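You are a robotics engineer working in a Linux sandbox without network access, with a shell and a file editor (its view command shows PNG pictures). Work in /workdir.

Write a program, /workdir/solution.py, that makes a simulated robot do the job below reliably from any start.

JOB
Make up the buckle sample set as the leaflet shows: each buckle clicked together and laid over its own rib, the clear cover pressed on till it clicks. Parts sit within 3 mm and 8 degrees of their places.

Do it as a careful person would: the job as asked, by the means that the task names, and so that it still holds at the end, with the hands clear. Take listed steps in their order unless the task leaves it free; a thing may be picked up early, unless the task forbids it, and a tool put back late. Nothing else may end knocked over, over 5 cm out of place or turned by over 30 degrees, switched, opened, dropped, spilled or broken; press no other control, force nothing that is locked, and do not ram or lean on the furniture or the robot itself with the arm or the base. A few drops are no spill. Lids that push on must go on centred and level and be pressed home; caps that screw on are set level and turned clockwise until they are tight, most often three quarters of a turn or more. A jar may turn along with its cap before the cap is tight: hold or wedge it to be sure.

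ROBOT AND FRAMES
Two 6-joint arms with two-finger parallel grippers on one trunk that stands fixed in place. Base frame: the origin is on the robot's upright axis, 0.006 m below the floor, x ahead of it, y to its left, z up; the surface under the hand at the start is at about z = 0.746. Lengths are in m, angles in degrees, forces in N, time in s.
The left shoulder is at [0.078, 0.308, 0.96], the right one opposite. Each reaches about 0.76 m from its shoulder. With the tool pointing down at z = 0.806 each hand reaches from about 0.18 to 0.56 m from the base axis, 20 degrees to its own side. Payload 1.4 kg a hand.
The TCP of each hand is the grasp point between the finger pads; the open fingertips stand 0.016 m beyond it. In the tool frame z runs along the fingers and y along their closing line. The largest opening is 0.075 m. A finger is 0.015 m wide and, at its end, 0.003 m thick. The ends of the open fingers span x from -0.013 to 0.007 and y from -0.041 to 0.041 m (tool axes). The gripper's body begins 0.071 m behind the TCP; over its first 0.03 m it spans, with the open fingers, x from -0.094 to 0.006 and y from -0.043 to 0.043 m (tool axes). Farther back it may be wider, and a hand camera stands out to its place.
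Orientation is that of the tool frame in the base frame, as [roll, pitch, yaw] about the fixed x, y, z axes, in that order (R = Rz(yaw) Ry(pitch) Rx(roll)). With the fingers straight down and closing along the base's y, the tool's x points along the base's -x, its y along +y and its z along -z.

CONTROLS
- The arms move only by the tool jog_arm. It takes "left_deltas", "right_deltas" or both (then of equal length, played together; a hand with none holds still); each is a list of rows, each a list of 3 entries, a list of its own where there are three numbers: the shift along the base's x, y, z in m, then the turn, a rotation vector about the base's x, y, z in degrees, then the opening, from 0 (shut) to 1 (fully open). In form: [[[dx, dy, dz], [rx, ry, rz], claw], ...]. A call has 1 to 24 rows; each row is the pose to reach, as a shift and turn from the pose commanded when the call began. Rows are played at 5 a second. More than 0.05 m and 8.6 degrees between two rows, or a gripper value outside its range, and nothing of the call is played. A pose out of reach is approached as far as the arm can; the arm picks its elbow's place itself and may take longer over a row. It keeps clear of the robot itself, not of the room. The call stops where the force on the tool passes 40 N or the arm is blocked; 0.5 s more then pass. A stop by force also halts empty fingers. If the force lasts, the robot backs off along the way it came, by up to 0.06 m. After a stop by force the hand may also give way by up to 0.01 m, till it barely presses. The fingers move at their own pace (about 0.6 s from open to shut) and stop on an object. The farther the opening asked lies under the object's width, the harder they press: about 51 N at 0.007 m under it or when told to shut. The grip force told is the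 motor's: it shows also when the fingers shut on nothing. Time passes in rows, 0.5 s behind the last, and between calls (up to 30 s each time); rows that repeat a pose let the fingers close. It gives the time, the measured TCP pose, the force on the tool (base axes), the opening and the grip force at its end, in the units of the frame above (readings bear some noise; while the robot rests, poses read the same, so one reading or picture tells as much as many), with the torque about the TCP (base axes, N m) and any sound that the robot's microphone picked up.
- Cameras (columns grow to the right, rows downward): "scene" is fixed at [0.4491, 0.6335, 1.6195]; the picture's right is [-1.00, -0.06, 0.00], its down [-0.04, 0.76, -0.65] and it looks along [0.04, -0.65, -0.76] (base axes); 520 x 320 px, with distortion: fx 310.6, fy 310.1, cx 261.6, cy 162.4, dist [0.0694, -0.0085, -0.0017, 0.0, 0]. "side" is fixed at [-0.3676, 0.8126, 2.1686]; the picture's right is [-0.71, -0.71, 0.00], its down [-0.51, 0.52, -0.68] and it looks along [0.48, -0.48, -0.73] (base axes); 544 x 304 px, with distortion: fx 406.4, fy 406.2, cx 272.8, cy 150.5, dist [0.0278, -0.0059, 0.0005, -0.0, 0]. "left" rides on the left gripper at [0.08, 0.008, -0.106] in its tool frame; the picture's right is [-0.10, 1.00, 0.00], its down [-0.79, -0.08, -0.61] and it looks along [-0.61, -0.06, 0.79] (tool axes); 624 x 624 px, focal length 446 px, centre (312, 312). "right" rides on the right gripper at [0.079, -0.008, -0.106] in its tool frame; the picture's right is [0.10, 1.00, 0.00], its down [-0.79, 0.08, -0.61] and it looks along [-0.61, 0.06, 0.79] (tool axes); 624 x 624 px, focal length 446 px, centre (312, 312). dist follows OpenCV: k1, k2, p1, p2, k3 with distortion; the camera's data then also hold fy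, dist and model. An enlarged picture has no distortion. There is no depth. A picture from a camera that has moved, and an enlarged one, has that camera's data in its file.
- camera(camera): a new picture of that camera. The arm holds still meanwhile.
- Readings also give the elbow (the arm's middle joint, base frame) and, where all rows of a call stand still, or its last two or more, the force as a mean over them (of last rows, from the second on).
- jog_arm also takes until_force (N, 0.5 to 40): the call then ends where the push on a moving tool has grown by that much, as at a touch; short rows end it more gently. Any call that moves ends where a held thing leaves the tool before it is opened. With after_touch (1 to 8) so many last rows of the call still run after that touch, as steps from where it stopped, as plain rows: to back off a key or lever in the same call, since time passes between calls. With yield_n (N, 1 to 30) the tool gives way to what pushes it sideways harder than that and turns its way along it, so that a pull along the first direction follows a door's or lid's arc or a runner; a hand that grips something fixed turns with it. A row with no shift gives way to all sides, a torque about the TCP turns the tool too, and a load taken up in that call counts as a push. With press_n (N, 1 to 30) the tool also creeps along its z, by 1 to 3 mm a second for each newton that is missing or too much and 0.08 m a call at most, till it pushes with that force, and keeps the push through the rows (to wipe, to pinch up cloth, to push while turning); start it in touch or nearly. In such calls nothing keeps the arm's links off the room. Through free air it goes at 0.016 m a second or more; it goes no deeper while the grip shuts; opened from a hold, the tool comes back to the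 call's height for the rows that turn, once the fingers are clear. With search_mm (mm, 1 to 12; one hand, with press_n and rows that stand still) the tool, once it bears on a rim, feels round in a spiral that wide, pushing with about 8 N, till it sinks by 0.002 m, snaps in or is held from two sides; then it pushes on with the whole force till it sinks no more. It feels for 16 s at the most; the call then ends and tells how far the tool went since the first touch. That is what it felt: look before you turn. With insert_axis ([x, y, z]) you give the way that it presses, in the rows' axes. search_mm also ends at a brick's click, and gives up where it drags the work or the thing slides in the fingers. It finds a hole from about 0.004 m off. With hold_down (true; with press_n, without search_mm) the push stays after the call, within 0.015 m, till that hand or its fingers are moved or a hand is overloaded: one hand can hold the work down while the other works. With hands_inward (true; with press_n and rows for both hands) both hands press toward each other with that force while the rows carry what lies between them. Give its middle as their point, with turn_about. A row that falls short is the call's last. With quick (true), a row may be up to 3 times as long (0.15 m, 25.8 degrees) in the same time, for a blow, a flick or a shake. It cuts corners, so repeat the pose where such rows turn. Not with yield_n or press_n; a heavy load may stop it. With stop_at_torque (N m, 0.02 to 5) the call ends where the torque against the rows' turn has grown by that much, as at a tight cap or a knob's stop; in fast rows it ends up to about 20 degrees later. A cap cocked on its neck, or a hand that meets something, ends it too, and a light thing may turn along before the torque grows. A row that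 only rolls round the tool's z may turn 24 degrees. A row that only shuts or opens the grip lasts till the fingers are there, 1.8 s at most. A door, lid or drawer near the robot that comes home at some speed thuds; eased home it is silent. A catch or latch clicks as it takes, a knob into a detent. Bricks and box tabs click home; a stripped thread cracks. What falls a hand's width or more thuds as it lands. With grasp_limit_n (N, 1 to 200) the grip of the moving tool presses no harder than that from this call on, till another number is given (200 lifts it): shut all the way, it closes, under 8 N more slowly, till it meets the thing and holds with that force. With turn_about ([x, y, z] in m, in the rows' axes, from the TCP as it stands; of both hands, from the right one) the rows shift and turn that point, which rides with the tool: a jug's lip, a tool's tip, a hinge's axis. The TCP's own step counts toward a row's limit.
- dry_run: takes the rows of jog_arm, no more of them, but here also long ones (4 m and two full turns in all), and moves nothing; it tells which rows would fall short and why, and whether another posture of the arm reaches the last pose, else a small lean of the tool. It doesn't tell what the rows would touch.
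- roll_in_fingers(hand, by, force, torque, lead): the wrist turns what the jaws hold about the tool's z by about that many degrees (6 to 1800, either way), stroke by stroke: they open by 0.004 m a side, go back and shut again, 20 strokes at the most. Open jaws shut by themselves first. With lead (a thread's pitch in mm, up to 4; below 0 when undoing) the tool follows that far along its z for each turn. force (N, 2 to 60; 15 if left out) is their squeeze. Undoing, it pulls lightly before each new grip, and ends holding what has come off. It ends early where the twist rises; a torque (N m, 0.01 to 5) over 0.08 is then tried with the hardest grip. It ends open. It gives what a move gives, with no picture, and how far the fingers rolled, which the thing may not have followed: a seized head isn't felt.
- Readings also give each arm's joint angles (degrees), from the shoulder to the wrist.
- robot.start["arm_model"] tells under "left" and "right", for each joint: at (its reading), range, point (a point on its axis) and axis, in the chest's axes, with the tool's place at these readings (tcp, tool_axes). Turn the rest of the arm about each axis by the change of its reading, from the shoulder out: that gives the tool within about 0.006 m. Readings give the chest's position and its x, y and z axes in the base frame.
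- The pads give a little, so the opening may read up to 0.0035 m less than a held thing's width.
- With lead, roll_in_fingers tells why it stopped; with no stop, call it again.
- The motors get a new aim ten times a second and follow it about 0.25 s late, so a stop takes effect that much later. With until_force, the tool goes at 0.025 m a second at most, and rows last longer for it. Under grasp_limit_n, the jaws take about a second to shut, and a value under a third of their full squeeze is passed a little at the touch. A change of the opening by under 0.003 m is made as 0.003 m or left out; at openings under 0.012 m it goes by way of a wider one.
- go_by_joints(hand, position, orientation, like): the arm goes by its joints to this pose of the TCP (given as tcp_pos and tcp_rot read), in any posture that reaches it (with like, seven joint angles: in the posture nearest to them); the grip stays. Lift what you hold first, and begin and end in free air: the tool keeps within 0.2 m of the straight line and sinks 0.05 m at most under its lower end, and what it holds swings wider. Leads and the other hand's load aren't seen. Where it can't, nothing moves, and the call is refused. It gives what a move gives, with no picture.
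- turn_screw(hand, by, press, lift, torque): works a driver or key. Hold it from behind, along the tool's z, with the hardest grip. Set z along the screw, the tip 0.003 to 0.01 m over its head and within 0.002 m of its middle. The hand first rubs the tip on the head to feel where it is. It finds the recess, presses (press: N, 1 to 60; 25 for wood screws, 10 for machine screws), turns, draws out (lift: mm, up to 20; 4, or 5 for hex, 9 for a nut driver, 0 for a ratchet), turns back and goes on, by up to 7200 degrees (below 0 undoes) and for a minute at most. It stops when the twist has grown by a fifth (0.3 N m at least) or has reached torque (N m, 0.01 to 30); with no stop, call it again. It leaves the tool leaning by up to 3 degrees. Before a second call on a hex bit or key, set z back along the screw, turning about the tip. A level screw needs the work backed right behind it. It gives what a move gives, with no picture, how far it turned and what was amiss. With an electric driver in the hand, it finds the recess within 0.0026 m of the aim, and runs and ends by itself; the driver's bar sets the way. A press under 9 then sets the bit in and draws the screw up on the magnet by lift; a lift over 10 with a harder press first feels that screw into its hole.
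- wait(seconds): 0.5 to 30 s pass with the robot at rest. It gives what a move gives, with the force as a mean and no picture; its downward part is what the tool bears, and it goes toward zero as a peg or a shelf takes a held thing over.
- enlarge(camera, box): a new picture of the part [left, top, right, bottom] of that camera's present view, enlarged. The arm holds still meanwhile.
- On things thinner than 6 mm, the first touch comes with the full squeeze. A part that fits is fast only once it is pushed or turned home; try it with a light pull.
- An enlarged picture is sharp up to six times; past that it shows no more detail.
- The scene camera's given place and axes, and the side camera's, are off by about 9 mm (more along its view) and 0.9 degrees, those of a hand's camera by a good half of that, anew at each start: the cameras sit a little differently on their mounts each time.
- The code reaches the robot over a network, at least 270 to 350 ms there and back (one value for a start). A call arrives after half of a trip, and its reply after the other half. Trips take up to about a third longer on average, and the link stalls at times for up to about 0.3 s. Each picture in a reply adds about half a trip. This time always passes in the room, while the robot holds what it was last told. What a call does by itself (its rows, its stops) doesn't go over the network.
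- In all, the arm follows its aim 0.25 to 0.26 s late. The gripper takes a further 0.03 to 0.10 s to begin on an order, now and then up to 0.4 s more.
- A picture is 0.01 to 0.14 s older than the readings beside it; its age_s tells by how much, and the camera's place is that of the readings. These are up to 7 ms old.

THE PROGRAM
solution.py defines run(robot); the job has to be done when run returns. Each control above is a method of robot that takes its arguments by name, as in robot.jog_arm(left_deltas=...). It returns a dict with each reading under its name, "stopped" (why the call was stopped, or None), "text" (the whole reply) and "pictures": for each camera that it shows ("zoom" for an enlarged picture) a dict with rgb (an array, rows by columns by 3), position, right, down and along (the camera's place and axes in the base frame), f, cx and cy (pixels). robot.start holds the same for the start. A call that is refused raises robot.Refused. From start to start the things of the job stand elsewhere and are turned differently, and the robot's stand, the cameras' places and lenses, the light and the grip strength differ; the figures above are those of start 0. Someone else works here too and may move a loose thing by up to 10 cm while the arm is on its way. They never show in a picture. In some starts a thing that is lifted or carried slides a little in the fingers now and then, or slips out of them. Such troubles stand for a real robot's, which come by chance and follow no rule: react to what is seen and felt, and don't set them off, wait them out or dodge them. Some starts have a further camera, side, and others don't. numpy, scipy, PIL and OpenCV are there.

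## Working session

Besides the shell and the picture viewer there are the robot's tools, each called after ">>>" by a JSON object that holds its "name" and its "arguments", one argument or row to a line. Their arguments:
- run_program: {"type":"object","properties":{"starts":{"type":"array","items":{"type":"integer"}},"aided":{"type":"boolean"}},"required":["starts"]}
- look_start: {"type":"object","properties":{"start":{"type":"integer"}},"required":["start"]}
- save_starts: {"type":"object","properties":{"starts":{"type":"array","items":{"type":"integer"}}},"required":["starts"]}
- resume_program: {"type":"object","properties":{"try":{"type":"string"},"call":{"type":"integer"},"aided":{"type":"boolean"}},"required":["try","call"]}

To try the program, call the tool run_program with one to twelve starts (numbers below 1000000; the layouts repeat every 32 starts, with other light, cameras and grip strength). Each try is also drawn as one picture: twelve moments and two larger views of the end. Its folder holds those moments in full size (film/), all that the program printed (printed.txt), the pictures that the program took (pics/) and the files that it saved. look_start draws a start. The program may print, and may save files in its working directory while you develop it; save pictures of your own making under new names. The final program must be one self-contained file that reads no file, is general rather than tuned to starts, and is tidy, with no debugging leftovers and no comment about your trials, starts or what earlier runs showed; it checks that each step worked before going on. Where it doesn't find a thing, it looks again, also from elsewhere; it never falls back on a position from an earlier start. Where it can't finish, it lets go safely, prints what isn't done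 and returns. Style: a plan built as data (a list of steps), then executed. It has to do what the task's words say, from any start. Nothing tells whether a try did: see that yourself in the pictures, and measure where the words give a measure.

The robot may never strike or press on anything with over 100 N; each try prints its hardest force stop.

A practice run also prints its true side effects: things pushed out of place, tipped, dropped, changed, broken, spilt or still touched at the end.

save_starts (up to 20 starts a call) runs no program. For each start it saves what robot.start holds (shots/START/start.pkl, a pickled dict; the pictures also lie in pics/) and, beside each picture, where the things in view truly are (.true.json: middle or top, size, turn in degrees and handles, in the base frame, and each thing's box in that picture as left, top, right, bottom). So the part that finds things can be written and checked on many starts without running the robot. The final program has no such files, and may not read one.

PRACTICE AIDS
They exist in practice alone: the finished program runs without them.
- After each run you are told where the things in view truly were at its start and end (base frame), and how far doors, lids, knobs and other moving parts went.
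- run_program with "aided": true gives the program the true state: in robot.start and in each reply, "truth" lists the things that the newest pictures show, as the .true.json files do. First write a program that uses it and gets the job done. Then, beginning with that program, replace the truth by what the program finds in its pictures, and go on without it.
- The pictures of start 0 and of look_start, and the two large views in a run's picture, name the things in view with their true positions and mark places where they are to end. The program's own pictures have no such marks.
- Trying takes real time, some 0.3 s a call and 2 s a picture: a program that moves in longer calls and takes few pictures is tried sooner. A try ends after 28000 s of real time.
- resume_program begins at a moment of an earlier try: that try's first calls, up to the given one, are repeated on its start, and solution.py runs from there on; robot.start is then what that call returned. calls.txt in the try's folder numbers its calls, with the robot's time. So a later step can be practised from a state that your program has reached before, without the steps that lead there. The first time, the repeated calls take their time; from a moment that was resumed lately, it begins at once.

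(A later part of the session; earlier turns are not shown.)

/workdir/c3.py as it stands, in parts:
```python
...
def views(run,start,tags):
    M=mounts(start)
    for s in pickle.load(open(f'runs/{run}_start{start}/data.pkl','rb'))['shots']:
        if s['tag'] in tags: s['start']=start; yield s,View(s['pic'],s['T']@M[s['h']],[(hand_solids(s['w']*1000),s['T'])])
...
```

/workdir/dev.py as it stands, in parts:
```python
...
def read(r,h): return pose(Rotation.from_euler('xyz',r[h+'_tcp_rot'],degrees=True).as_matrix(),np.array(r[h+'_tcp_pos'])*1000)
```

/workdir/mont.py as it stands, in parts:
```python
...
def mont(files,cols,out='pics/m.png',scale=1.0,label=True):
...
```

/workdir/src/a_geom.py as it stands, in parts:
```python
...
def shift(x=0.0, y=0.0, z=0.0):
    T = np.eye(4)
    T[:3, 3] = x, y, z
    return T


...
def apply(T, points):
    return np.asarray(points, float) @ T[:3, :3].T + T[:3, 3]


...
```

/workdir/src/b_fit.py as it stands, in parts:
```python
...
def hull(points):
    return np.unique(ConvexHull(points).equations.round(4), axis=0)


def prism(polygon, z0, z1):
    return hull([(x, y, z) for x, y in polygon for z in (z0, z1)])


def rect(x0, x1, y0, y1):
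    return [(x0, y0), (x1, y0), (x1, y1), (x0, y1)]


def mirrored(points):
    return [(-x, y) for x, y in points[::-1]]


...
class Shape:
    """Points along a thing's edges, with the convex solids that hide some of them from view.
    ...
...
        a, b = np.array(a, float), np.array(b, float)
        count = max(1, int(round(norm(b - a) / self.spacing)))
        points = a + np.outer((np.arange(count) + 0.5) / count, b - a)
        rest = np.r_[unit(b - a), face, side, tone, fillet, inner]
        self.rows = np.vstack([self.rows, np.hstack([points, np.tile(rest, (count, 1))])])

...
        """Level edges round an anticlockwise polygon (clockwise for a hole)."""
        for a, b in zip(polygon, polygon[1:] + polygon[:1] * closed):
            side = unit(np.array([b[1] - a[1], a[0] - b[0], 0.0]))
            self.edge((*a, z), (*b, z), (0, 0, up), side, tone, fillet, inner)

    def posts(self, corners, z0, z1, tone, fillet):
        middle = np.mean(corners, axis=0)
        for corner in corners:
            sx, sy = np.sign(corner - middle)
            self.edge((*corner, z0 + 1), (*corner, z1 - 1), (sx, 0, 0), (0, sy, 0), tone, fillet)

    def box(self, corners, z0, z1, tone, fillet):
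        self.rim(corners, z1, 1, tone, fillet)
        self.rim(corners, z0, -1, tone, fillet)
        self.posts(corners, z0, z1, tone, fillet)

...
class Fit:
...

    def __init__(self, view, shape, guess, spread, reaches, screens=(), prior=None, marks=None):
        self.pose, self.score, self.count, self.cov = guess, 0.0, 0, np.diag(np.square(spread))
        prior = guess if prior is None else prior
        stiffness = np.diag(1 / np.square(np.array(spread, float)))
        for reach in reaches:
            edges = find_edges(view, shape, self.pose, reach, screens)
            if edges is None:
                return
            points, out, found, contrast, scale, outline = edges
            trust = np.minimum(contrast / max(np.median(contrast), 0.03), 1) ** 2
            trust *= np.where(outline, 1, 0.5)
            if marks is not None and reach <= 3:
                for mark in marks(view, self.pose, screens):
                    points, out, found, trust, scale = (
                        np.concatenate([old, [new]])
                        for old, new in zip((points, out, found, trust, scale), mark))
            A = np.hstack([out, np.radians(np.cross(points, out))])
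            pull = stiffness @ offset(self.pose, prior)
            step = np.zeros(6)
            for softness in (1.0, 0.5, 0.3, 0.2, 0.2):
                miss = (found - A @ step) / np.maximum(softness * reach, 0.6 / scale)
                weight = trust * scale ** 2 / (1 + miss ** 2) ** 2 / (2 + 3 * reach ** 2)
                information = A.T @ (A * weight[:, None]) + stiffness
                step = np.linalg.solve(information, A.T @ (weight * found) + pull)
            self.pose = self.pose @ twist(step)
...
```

View /workdir/pics/m.png

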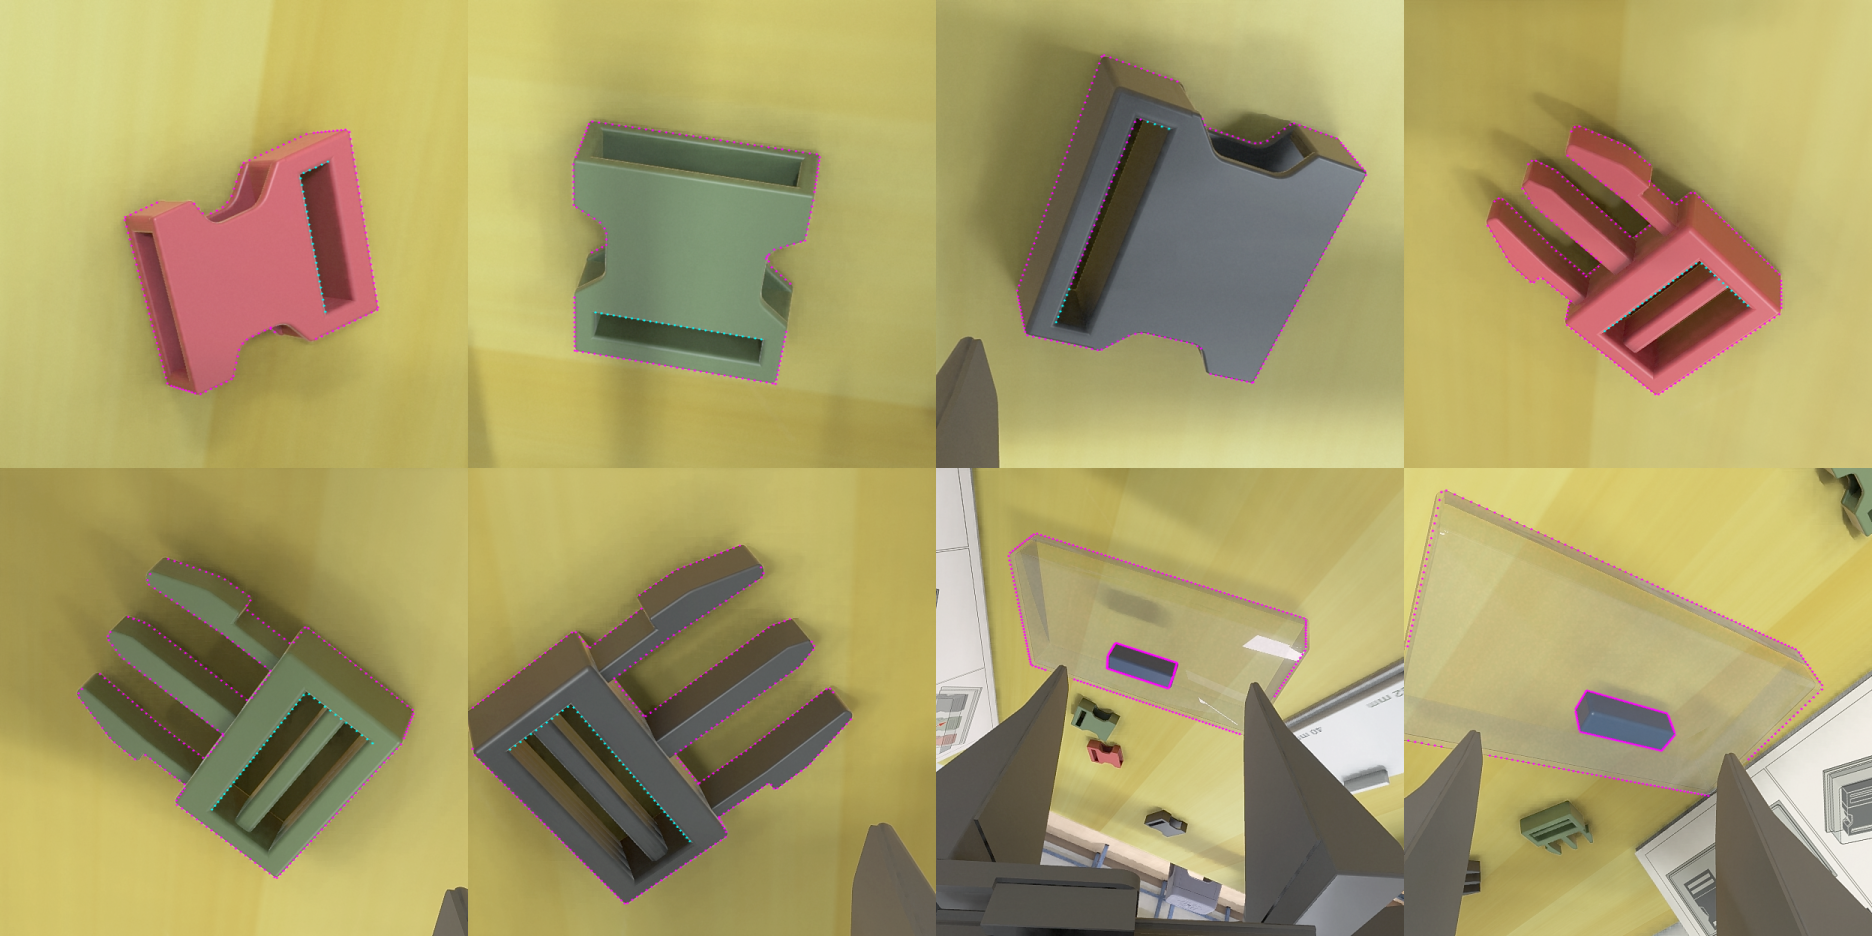

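```bash
cd /workdir
python3 - <<'E'
s=open('src/b_fit.py').read()
a=s.index("            if marks is not None"); b=s.index("            A = np.hstack([out")
s=(s[:a]+s[b:]).replace(", marks=None","")
open('src/b_fit.py','w').write(s)
E
cat > src/c_shapes.py <<'E'
# ---------------------------------------------------------------- the things

class Buckle:
    """Sizes of one buckle; housing and tongue share their origin, the middle of the mouth."""

    FRAME = 25.7                                    # length of the tongue's frame

    def __init__(self, colour, strap, height, length, rib_x, tone):
        self.colour, self.strap, self.height, self.length = colour, strap, height, length
        self.tone, self.width, self.prongs = tone, strap + 9, length - 15.4
        self.seat = shift(rib_x, -4.05, DECK)       # its place on the base
        self.slot_y, self.rib_height = length - 8, height - 2


FLANGE, DECK = 4.0, 11.6                            # heights of the base's two steps
BUCKLES = [Buckle("red", 25, 12, 40, -69.1, (-0.3, 1, 0)),
           Buckle("green", 32, 13, 44, -8.6, (1, -0.3, 0)),
           Buckle("black", 40, 15, 49, 60.45, (0.5, 0.5, -0.3))]


def housing_shape(b):
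    shape, e, L, H = Shape(1.2), b.width / 2, b.length, b.height + 0.2
    near, far, waist, slant = (L - 16.4) / 3, L - 14.9, e - 6, L / 12
    side = [(e, 0), (e, near), (waist + 0.7, near + slant - 0.5), (waist, near + slant + 1.5),
            (waist, far - slant - 2.7), (waist + 0.9, far - slant - 0.5), (e, far), (e, L)]
    shape.rim(side + mirrored(side), H, 1, b.tone, 1.0)
    shape.rim(side + mirrored(side), 0, -1, b.tone, 1.0)
    shape.posts(rect(-e, e, 0, L), 0, H, b.tone, 1.0)
    shape.rim(rect(3.9 - e, e - 3.9, L - 11.25, L - 4.75)[::-1], H, 1, b.tone, 0.3, inner=1)
    halves = (side[:3], [(waist, near), (waist, far)], side[5:7] + [(e, L - 11.25)],
              [(e, L - 4.75), (e, L)])
    shape.solids = [prism(half + mirrored(half), 0, H) for half in halves]
    shape.solids += [prism(rect(s * (e - 3.9), s * e, far, L), 0, H) for s in (1, -1)]
    return shape


def tongue_shape(b):
    shape, e, L, H, low = Shape(1.2), b.width / 2, b.prongs, b.height - 0.1, 2.65
    frame, barb = rect(-e, e, -b.FRAME, 0), 0.38 * L
    shape.box(frame, 0, H, b.tone, 0.7)
    shape.rim(rect(4 - e, e - 4, 4.9 - b.FRAME, -6.7)[::-1], H, 1, b.tone, 0.5, inner=1)
    prong = [(e - 3.35, 0), (e - 3.35, barb), (e - 0.95, barb), (e - 1.35, 0.615 * L),
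             (e - 5.15, L - 0.7), (e - 7.45, L - 1), (e - 6.2, barb), (e - 6.2, 0)]
    guide = [(2.4, 0), (2.4, L - 4.05), (1, L)]
    guide += mirrored(guide)
    for line in (prong, mirrored(prong), guide):
        shape.rim(line, H - low, 1, b.tone, 0.2, closed=False)
        shape.rim(line, low, -1, b.tone, 0.2, closed=False)
    stem = rect(e - 6.2, e - 3.35, -1, barb + 1)
    pieces = guide, prong[2:7], mirrored(prong[2:7]), stem, mirrored(stem)
    shape.solids = [prism(frame, 0, H)] + [prism(piece, low, H - low) for piece in pieces]
    return shape


def base_shape():
    shape, tone = Shape(2.5), (0.15, 0.15, -1)
    flange, deck = rect(-102, 102, -54, 54), rect(-95.75, 95.75, -47.7, 47.7)
    shape.rim(flange, FLANGE, 1, tone, 0.5)
    shape.rim(flange, FLANGE - 0.3, -1, tone)
    shape.rim(deck, DECK, 1, tone, inner=2)
    shape.solids = [prism(flange, FLANGE - 0.3, FLANGE), prism(deck, FLANGE - 0.3, DECK)]
    shape.spacing = 1.5
    for b in BUCKLES:
        x, y, _ = apply(b.seat, [0, b.slot_y, 0])
        rib = rect(x - b.strap / 2 + 0.35, x + b.strap / 2 - 0.35, y - 2.37, y + 2.37)
        shape.rim(rib, DECK + b.rib_height, 1, tone, 0.1, inner=2)
        shape.solids.append(prism(rib, DECK - 1, DECK + b.rib_height))
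    return shape


def finger_shape(opening):
    """The outlines of both fingers, in the tool's frame."""
    shape, tone = Shape(1.0), (0.5, 0.5, -0.2)
    for s in (1, -1):
        def at(x, y, z):
            return x, s * (opening / 2 + y), z
        inner = [at(5.26, 0.25, TIP), at(-7.15, 0, 14.54), at(-33.2, 1, -16), at(-53.7, 2.6, -38)]
        outer = [inner[0], at(5.26, 3.1, TIP), at(5.83, 7.63, -11.75), at(6.18, 23.3, -50)]
        for i in range(3):
            shape.spacing = 2.0 if i else 1.0
            shape.edge(*inner[i:i + 2], (0, -s, 0), (-0.8, 0, 0.6) if i else (0, 0, 1), tone)
            shape.edge(*outer[i:i + 2], (1, 0, 0), (0, s, 0.2) if i else (0, 0, 1), tone)
    return shape


def hand_solids(opening):
    solids = [prism(rect(-94, 6, -75, 75), -100, -64)]
    sections = (TIP, 5.3, -7, 0, 3), (-12, 6, -30, 0.5, 7.6), (-70, 6, -84, 2, 32)
    for s in (1, -1):
        rings = [[(x, s * (opening / 2 + y), z) for x in (front, back) for y in (inner, outer)]
                 for z, front, back, inner, outer in sections]
        solids += [hull(rings[0] + rings[1]), hull(rings[1] + rings[2])]
    return solids


E
cat > c7.py <<'E'
from c3 import *
V=[v for s,v in views('008',7,['clear sample cover'])]
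ims=[]
for v,(x,y) in ((V[1],(0,10)),(V[1],(440,200)),(V[3],(40,120)),(V[3],(490,250))):
    a=v.rgb[y:y+130,x:x+130]; g=a[...,:2].mean(2); b=a[...,2]
    f=lambda z:np.dstack([np.clip((z-np.median(z))*3+128,0,255).astype(np.uint8)]*3)
    ims+=[np.vstack([f(g),f(b)])]
mont.mont(ims,4,scale=3)
E
python3 c7.py
```

```text
(no output)
```

View /workdir/pics/m.png

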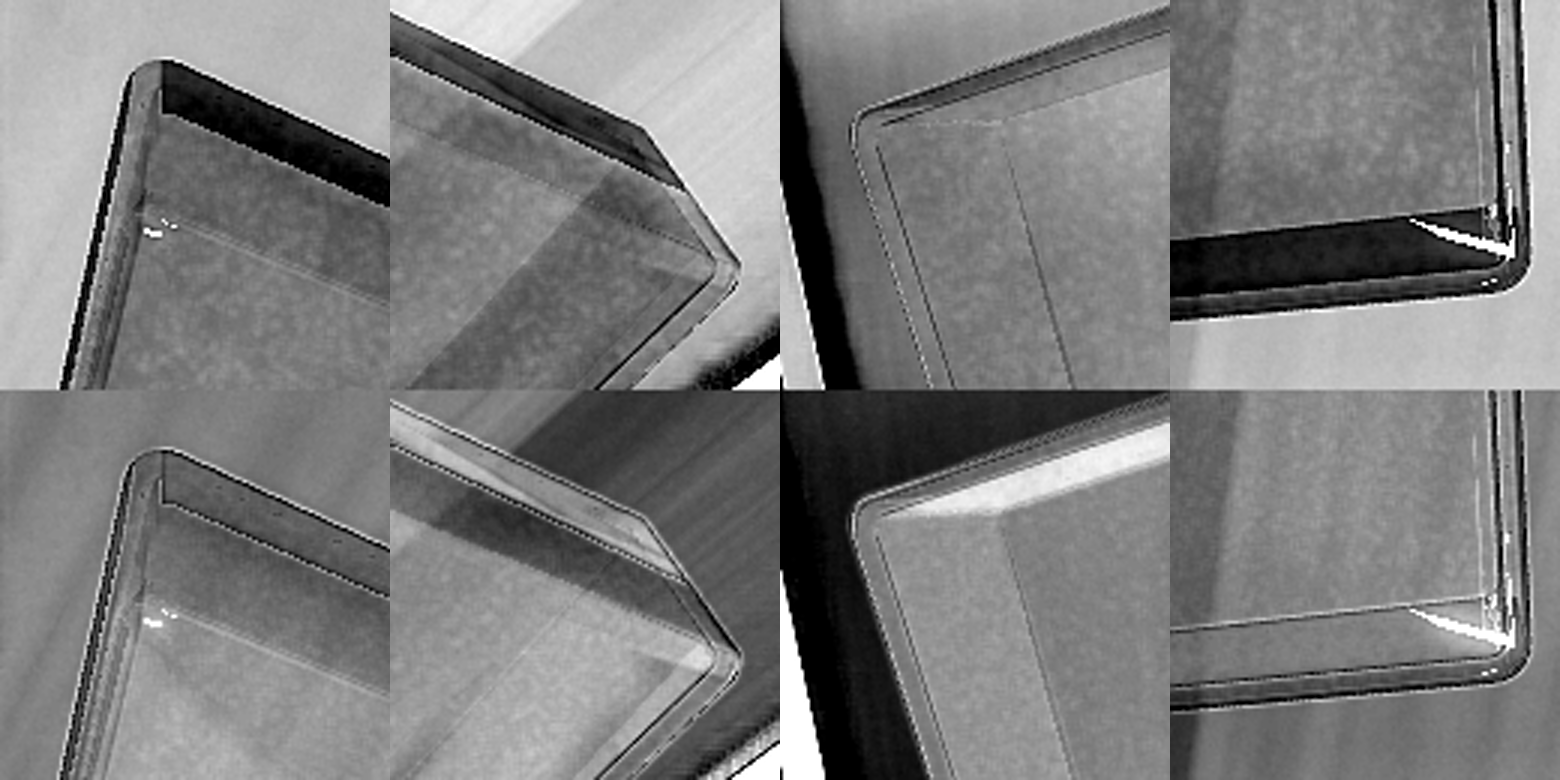

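```bash
cd /workdir && ls && cat src/a_geom.py
```

```text
a1.py
a2.py
a3.py
basefits.pkl
c1.py
c2.py
c3.py
c4.py
c5.py
c6.py
c7.py
dev.py
k0.py
kin.py
lib0.py
lib1.py
mont.py
pics
runs
shots
solution.py
src
start0
vis.py
"""Makes up the buckle sample set: housings over their ribs, tongues clicked in, cover pressed on.

Lengths are in mm and angles in degrees. Poses are 4 x 4 matrices. Every thing has its origin on
its underside, with z up and, once assembled, y pointing from the base's labels to its ribs.
"""
import itertools

import cv2
import numpy as np
from scipy.spatial import ConvexHull
from scipy.spatial.transform import Rotation

inv, norm = np.linalg.inv, np.linalg.norm


# ---------------------------------------------------------------- poses

def shift(x=0.0, y=0.0, z=0.0):
    T = np.eye(4)
    T[:3, 3] = x, y, z
    return T


def turn(axis, angle):
    c, s = np.cos(np.radians(angle)), np.sin(np.radians(angle))
    i, j = (axis + 1) % 3, (axis + 2) % 3
    T = np.eye(4)
    T[i, i], T[i, j], T[j, i], T[j, j] = c, -s, s, c
    return T


def rx(angle):
    return turn(0, angle)


def ry(angle):
    return turn(1, angle)


def rz(angle):
    return turn(2, angle)


def pose(rotation, position):
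    T = shift(*position)
    T[:3, :3] = rotation
    return T


def apply(T, points):
    return np.asarray(points, float) @ T[:3, :3].T + T[:3, 3]


def twist(x):
    return pose(Rotation.from_rotvec(x[3:], degrees=True).as_matrix(), x[:3])


def untwist(T):
    return np.r_[T[:3, 3], Rotation.from_matrix(T[:3, :3]).as_rotvec(degrees=True)]


def offset(A, B):
    """Shift and turn of pose B from pose A, in A's axes."""
    return untwist(inv(A) @ B)


def yaw_of(T):
    return np.degrees(np.arctan2(T[1, 0], T[0, 0]))


def level(T):
    return shift(*T[:3, 3]) @ rz(yaw_of(T))


def wrap(angle, period=360):
    return (angle + period / 2) % period - period / 2


def unit(v):
    return v / np.maximum(norm(v, axis=-1, keepdims=True), 1e-9)


# ---------------------------------------------------------------- kinematics

SIDE = {"left": 1, "right": -1}
UPPER_ARM, FOREARM, WRIST = 264.0, np.hypot(245, 60), 74.0
STRAIGHT = np.degrees(np.arctan2(60, 245))          # elbow angle of the stretched arm
WRIST_TO_TCP = np.array([44.0, 0.0, 166.3])
JOINT_MIN = np.array([-120, -60, STRAIGHT + 12, -88, -88, -118])
JOINT_MAX = np.array([120, 118, 160, 88, 88, 118])
DOWN = ry(180)                                      # fingers down, camera toward the robot
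TIP = 16.0                                          # fingertips beyond the TCP


def shoulder(hand):
    return np.array([60.0, 300.0 * SIDE[hand], 960.0])


def chain(hand, q):
    """Frames at the shoulder, elbow, forearm's end, wrist and TCP."""
    A = shift(*shoulder(hand)) @ rz(q[0]) @ shift(20) @ ry(q[1])
    B = A @ shift(z=UPPER_ARM) @ ry(q[2] - STRAIGHT)
    C = B @ shift(z=FOREARM) @ ry(q[3] + STRAIGHT - 90)
    D = C @ shift(WRIST) @ rz(q[4]) @ rx(q[5]) @ ry(90)
    return A, B, C, D, D @ shift(*WRIST_TO_TCP)


def forward(hand, q):
    return chain(hand, q)[-1]


def inverse(hand, T):
    """Joint angles for a TCP pose, or None beyond the arm's length."""
    w = apply(T, -WRIST_TO_TCP) - shoulder(hand)
    azimuth = np.arctan2(w[1], w[0])
    M = rz(-np.degrees(azimuth)) @ T @ ry(-90)
    pitch = np.arctan2(-M[2, 0], M[0, 0])
    r, z = np.hypot(w[0], w[1]) - 20 - WRIST * np.cos(pitch), w[2] + WRIST * np.sin(pitch)
    cosine = (r * r + z * z - UPPER_ARM ** 2 - FOREARM ** 2) / (2 * UPPER_ARM * FOREARM)
    if abs(cosine) > 1:
        return None
    bend = np.arccos(cosine)
    lean = np.arctan2(r, z) - np.arctan2(FOREARM * np.sin(bend), UPPER_ARM + FOREARM * cosine)
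    q = np.degrees([azimuth, lean, bend, pitch - lean - bend,
                    np.arcsin(np.clip(M[1, 0], -1, 1)), np.arctan2(-M[1, 2], M[1, 1])])
    return q + [0, 0, STRAIGHT, 90 - STRAIGHT, 0, 0]


def leeway(hand, *poses):
    """Least distance of any joint from its limit over these poses; negative out of reach."""
    least = np.inf
    for T in poses:
        q = inverse(hand, T)
        if q is None:
            return -90.0
        least = min(least, (q - JOINT_MIN).min(), (JOINT_MAX - q).min())
    return least
```

```bash
cd /workdir && cat src/b_fit.py src/c_shapes.py
```

```text
# ---------------------------------------------------------------- pictures and edge fitting

class View:
    """A picture without distortion and the pose of its camera."""

    def __init__(self, picture, camera=None, screens=()):
        self.rgb = picture["rgb"].astype(np.float32)
        self.f = picture["f"]
        self.centre = np.array([picture["cx"], picture["cy"]]) - 0.5
        self.camera = camera_pose(picture) if camera is None else camera
        self.eye = self.camera[:3, 3]
        self.size = np.array(self.rgb.shape[1::-1])
        self.screens = list(screens)                # (solids, pose) of what hides the room
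        if picture.get("dist") is not None:
            K = np.array([[self.f, 0, self.centre[0]], [0, self.f, self.centre[1]], [0, 0, 1]])
            lens = K.copy()
            lens[1, 1] = picture.get("fy", self.f)
            self.rgb = cv2.undistort(self.rgb, lens, np.array(picture["dist"], float), None, K)

    def project(self, points):
        c = (np.asarray(points) - self.eye) @ self.camera[:3, :3]
        return self.centre + self.f * c[..., :2] / np.maximum(c[..., 2:], 1)

    def on_plane(self, pixels, z):
        flat = (np.asarray(pixels, float) - self.centre) / self.f
        rays = np.concatenate([flat, np.ones_like(flat[..., :1])], -1) @ self.camera[:3, :3].T
        return self.eye + rays * (z - self.eye[2]) / np.minimum(rays[..., 2:], -1e-3)

    def shows(self, points, screens=(), border=4):
        pixels = self.project(points)
        seen = ((pixels > border) & (pixels < self.size - 1 - border)).all(1)
        for solids, X in self.screens + list(screens):
            back = inv(X)
            seen &= ~crossed(solids, apply(back, self.eye), apply(back, points), -1.2, 10)
        return seen


def camera_pose(picture):
    axes = np.column_stack([picture["right"], picture["down"], picture["along"]])
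    return pose(Rotation.from_matrix(axes).as_matrix(), 1000 * np.array(picture["position"]))


def sample(image, pixels):
    pixels = pixels.astype(np.float32)
    return cv2.remap(image, pixels[..., 0], pixels[..., 1], cv2.INTER_LINEAR,
                     borderMode=cv2.BORDER_REPLICATE)


def hull(points):
    return np.unique(ConvexHull(points).equations.round(4), axis=0)


def prism(polygon, z0, z1):
    return hull([(x, y, z) for x, y in polygon for z in (z0, z1)])


def rect(x0, x1, y0, y1):
    return [(x0, y0), (x1, y0), (x1, y1), (x0, y1)]


def mirrored(points):
    return [(-x, y) for x, y in points[::-1]]


def crossed(solids, eye, points, shrink, reach):
    """Whether each ray from the eye, `reach` times as far as its point, meets a convex solid."""
    hit = np.zeros(len(points), bool)
    for planes in solids:
        slope = (points - eye) @ planes[:, :3].T
        slope[np.abs(slope) < 1e-9] = 1e-9
        t = -(planes[:, :3] @ eye + planes[:, 3] + shrink) / slope
        enters = np.maximum(np.where(slope < 0, t, 0).max(1), 0)
        hit |= enters < np.minimum(np.where(slope > 0, t, reach).min(1), reach)
    return hit


class Shape:
    """Points along a thing's edges, with the convex solids that hide some of them from view.

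    Each edge has a `tone`, a mix of red, green and blue that rises outward where the edge is part
    of the outline. With `inner` 1 an edge also counts where it hides more of the thing itself,
    with 2 also where it is only a crease; there the picture darkens outward.
    """

    def __init__(self, spacing):
        self.spacing, self.solids, self.rows = spacing, [], np.zeros((0, 17))

    def edge(self, a, b, face, side, tone, fillet=0.0, inner=0):
        a, b = np.array(a, float), np.array(b, float)
        count = max(1, int(round(norm(b - a) / self.spacing)))
        points = a + np.outer((np.arange(count) + 0.5) / count, b - a)
        rest = np.r_[unit(b - a), face, side, tone, fillet, inner]
        self.rows = np.vstack([self.rows, np.hstack([points, np.tile(rest, (count, 1))])])

    def rim(self, polygon, z, up, tone, fillet=0.0, inner=0, closed=True):
        """Level edges round an anticlockwise polygon (clockwise for a hole)."""
        for a, b in zip(polygon, polygon[1:] + polygon[:1] * closed):
            side = unit(np.array([b[1] - a[1], a[0] - b[0], 0.0]))
            self.edge((*a, z), (*b, z), (0, 0, up), side, tone, fillet, inner)

    def posts(self, corners, z0, z1, tone, fillet):
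        middle = np.mean(corners, axis=0)
        for corner in corners:
            sx, sy = np.sign(corner - middle)
            self.edge((*corner, z0 + 1), (*corner, z1 - 1), (sx, 0, 0), (0, sy, 0), tone, fillet)

    def box(self, corners, z0, z1, tone, fillet):
        self.rim(corners, z1, 1, tone, fillet)
        self.rim(corners, z0, -1, tone, fillet)
        self.posts(corners, z0, z1, tone, fillet)

    def seen_from(self, view, X, screens):
        """Visible edge points, their directions, outward normals, tones and outline flags."""
        points, along, face, side, tone = (self.rows[:, i:i + 3] for i in range(0, 15, 3))
        fillet, inner = self.rows[:, 15], self.rows[:, 16]
        eye = apply(inv(X), view.eye)
        rays = unit(points - eye)
        across = np.cross(along, rays)
        out = unit(across)
        crease = (rays * face).sum(1) * (rays * side).sum(1) > 0
        outward = side + face * np.where(crease, -1, 1)[:, None]
        out *= np.where((out * outward).sum(1) < 0, -1, 1)[:, None]
        keep = (~crease | (inner > 1)) & (norm(across, axis=1) > 0.3)
        keep &= view.shows(apply(X, points), screens)
        keep[keep] = ~crossed(self.solids, eye, points[keep], 0.1, 1)
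        outline = keep & ~crease
        outline[outline] = ~crossed(self.solids, eye, (points + 0.9 * out)[outline], 0, 10)
        keep &= outline | (inner > 0)
        tone = np.where(outline[:, None], tone, -0.5)
        rounding = np.where(crease, 0, fillet * (1 - (out * outward).sum(1)))
        points = points + out * rounding[:, None] - (0.3 * fillet * crease)[:, None] * (face + side)
        return points[keep], along[keep], out[keep], tone[keep], outline[keep], keep


def find_edges(view, shape, X, reach, screens=()):
    """Looks across each visible edge point, `reach` mm either way, for the step in the picture.

    Gives the points, their normals, the steps' offsets and contrasts, pixels per mm and the
    outline flags.
    """
    points, along, out, tone, outline, _ = shape.seen_from(view, X, screens)
    if len(points) < 8:
        return None
    pixels = view.project(apply(X, points))
    tangent = unit(view.project(apply(X, points + 0.1 * along)) - pixels)
    normal = (view.project(apply(X, points + 0.1 * out)) - pixels) / 0.1
    normal -= tangent * (normal * tangent).sum(1, keepdims=True)
    scale = np.maximum(norm(normal, axis=1), 1e-3)
    half = int(np.clip(reach * np.median(scale), 3, 70))
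    steps = np.arange(-half - 3, half + 4)
    lines = pixels[:, None] + steps[None, :, None] * unit(normal)[:, None]
    colours = sum(sample(view.rgb, lines + k * tangent[:, None]) for k in (-2, -1, 0, 1, 2)) / 5
    profile = np.einsum("nsc,nc->ns", colours, tone).astype(np.float32)
    profile = cv2.GaussianBlur(profile, (9, 1), 0.7 + half / 40, borderType=cv2.BORDER_REPLICATE)
    slope = (profile[:, 2:] - profile[:, :-2])[:, 1:-1]
    light = cv2.blur(colours.max(2), (9, 1), borderType=cv2.BORDER_REPLICATE)[:, 3:-3] + 25
    before, here, after = slope[:, :-2], slope[:, 1:-1], slope[:, 2:]
    contrast = np.where((here >= before) & (here > after), np.maximum(here, 0) / light, 0)
    best = np.arange(len(points)), (contrast * np.exp(-(steps[3:-3] / half) ** 2)).argmax(1)
    fine = 0.5 * (after - before)[best] / np.maximum((2 * here - before - after)[best], 1e-6)
    found = (best[1] - half + np.clip(fine, -0.5, 0.5)) / scale
    return points, out, found, contrast[best], scale, outline


class Fit:
    """The pose of a shape that best explains a view, starting from a guess.

    `spread` is how far the pose may be expected to lie from `prior`, along and about its own axes.
    `score` is the share of the visible edges that were found where the pose puts them.
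    """

    def __init__(self, view, shape, guess, spread, reaches, screens=(), prior=None):
        self.pose, self.score, self.count, self.cov = guess, 0.0, 0, np.diag(np.square(spread))
        prior = guess if prior is None else prior
        stiffness = np.diag(1 / np.square(np.array(spread, float)))
        for reach in reaches:
            edges = find_edges(view, shape, self.pose, reach, screens)
            if edges is None:
                return
            points, out, found, contrast, scale, outline = edges
            trust = np.minimum(contrast / max(np.median(contrast), 0.03), 1) ** 2
            trust *= np.where(outline, 1, 0.5)
            A = np.hstack([out, np.radians(np.cross(points, out))])
            pull = stiffness @ offset(self.pose, prior)
            step = np.zeros(6)
            for softness in (1.0, 0.5, 0.3, 0.2, 0.2):
                miss = (found - A @ step) / np.maximum(softness * reach, 0.6 / scale)
                weight = trust * scale ** 2 / (1 + miss ** 2) ** 2 / (2 + 3 * reach ** 2)
                information = A.T @ (A * weight[:, None]) + stiffness
                step = np.linalg.solve(information, A.T @ (weight * found) + pull)
            self.pose = self.pose @ twist(step)
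            self.cov = inv(information)
        edges = find_edges(view, shape, self.pose, 2.0, screens)
        if edges is not None:
            _, _, found, contrast, scale, _ = edges
            hits = (np.abs(found) < np.maximum(0.45, 0.9 / scale)) & (contrast > 0.025)
            self.score, self.count = hits.mean(), len(hits)


# ---------------------------------------------------------------- the things

class Buckle:
    """Sizes of one buckle; housing and tongue share their origin, the middle of the mouth."""

    FRAME = 25.7                                    # length of the tongue's frame

    def __init__(self, colour, strap, height, length, rib_x, tone):
        self.colour, self.strap, self.height, self.length = colour, strap, height, length
        self.tone, self.width, self.prongs = tone, strap + 9, length - 15.4
        self.seat = shift(rib_x, -4.05, DECK)       # its place on the base
        self.slot_y, self.rib_height = length - 8, height - 2


FLANGE, DECK = 4.0, 11.6                            # heights of the base's two steps
BUCKLES = [Buckle("red", 25, 12, 40, -69.1, (-0.3, 1, 0)),
           Buckle("green", 32, 13, 44, -8.6, (1, -0.3, 0)),
           Buckle("black", 40, 15, 49, 60.45, (0.5, 0.5, -0.3))]


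def housing_shape(b):
    shape, e, L, H = Shape(1.2), b.width / 2, b.length, b.height + 0.2
    near, far, waist, slant = (L - 16.4) / 3, L - 14.9, e - 6, L / 12
    side = [(e, 0), (e, near), (waist + 0.7, near + slant - 0.5), (waist, near + slant + 1.5),
            (waist, far - slant - 2.7), (waist + 0.9, far - slant - 0.5), (e, far), (e, L)]
    shape.rim(side + mirrored(side), H, 1, b.tone, 1.0)
    shape.rim(side + mirrored(side), 0, -1, b.tone, 1.0)
    shape.posts(rect(-e, e, 0, L), 0, H, b.tone, 1.0)
    shape.rim(rect(3.9 - e, e - 3.9, L - 11.25, L - 4.75)[::-1], H, 1, b.tone, 0.3, inner=1)
    halves = (side[:3], [(waist, near), (waist, far)], side[5:7] + [(e, L - 11.25)],
              [(e, L - 4.75), (e, L)])
    shape.solids = [prism(half + mirrored(half), 0, H) for half in halves]
    shape.solids += [prism(rect(s * (e - 3.9), s * e, far, L), 0, H) for s in (1, -1)]
    return shape


def tongue_shape(b):
    shape, e, L, H, low = Shape(1.2), b.width / 2, b.prongs, b.height - 0.1, 2.65
    frame, barb = rect(-e, e, -b.FRAME, 0), 0.38 * L
    shape.box(frame, 0, H, b.tone, 0.7)
    shape.rim(rect(4 - e, e - 4, 4.9 - b.FRAME, -6.7)[::-1], H, 1, b.tone, 0.5, inner=1)
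    prong = [(e - 3.35, 0), (e - 3.35, barb), (e - 0.95, barb), (e - 1.35, 0.615 * L),
             (e - 5.15, L - 0.7), (e - 7.45, L - 1), (e - 6.2, barb), (e - 6.2, 0)]
    guide = [(2.4, 0), (2.4, L - 4.05), (1, L)]
    guide += mirrored(guide)
    for line in (prong, mirrored(prong), guide):
        shape.rim(line, H - low, 1, b.tone, 0.2, closed=False)
        shape.rim(line, low, -1, b.tone, 0.2, closed=False)
    stem = rect(e - 6.2, e - 3.35, -1, barb + 1)
    pieces = guide, prong[2:7], mirrored(prong[2:7]), stem, mirrored(stem)
    shape.solids = [prism(frame, 0, H)] + [prism(piece, low, H - low) for piece in pieces]
    return shape


def base_shape():
    shape, tone = Shape(2.5), (0.15, 0.15, -1)
    flange, deck = rect(-102, 102, -54, 54), rect(-95.75, 95.75, -47.7, 47.7)
    shape.rim(flange, FLANGE, 1, tone, 0.5)
    shape.rim(flange, FLANGE - 0.3, -1, tone)
    shape.rim(deck, DECK, 1, tone, inner=2)
    shape.solids = [prism(flange, FLANGE - 0.3, FLANGE), prism(deck, FLANGE - 0.3, DECK)]
    shape.spacing = 1.5
    for b in BUCKLES:
        x, y, _ = apply(b.seat, [0, b.slot_y, 0])
        rib = rect(x - b.strap / 2 + 0.35, x + b.strap / 2 - 0.35, y - 2.37, y + 2.37)
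        shape.rim(rib, DECK + b.rib_height, 1, tone, 0.1, inner=2)
        shape.solids.append(prism(rib, DECK - 1, DECK + b.rib_height))
    return shape


def finger_shape(opening):
    """The outlines of both fingers, in the tool's frame."""
    shape, tone = Shape(1.0), (0.5, 0.5, -0.2)
    for s in (1, -1):
        def at(x, y, z):
            return x, s * (opening / 2 + y), z
        inner = [at(5.26, 0.25, TIP), at(-7.15, 0, 14.54), at(-33.2, 1, -16), at(-53.7, 2.6, -38)]
        outer = [inner[0], at(5.26, 3.1, TIP), at(5.83, 7.63, -11.75), at(6.18, 23.3, -50)]
        for i in range(3):
            shape.spacing = 2.0 if i else 1.0
            shape.edge(*inner[i:i + 2], (0, -s, 0), (-0.8, 0, 0.6) if i else (0, 0, 1), tone)
            shape.edge(*outer[i:i + 2], (1, 0, 0), (0, s, 0.2) if i else (0, 0, 1), tone)
    return shape


def hand_solids(opening):
    solids = [prism(rect(-94, 6, -75, 75), -100, -64)]
    sections = (TIP, 5.3, -7, 0, 3), (-12, 6, -30, 0.5, 7.6), (-70, 6, -84, 2, 32)
    for s in (1, -1):
        rings = [[(x, s * (opening / 2 + y), z) for x in (front, back) for y in (inner, outer)]
                 for z, front, back, inner, outer in sections]
        solids += [hull(rings[0] + rings[1]), hull(rings[1] + rings[2])]
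    return solids
```

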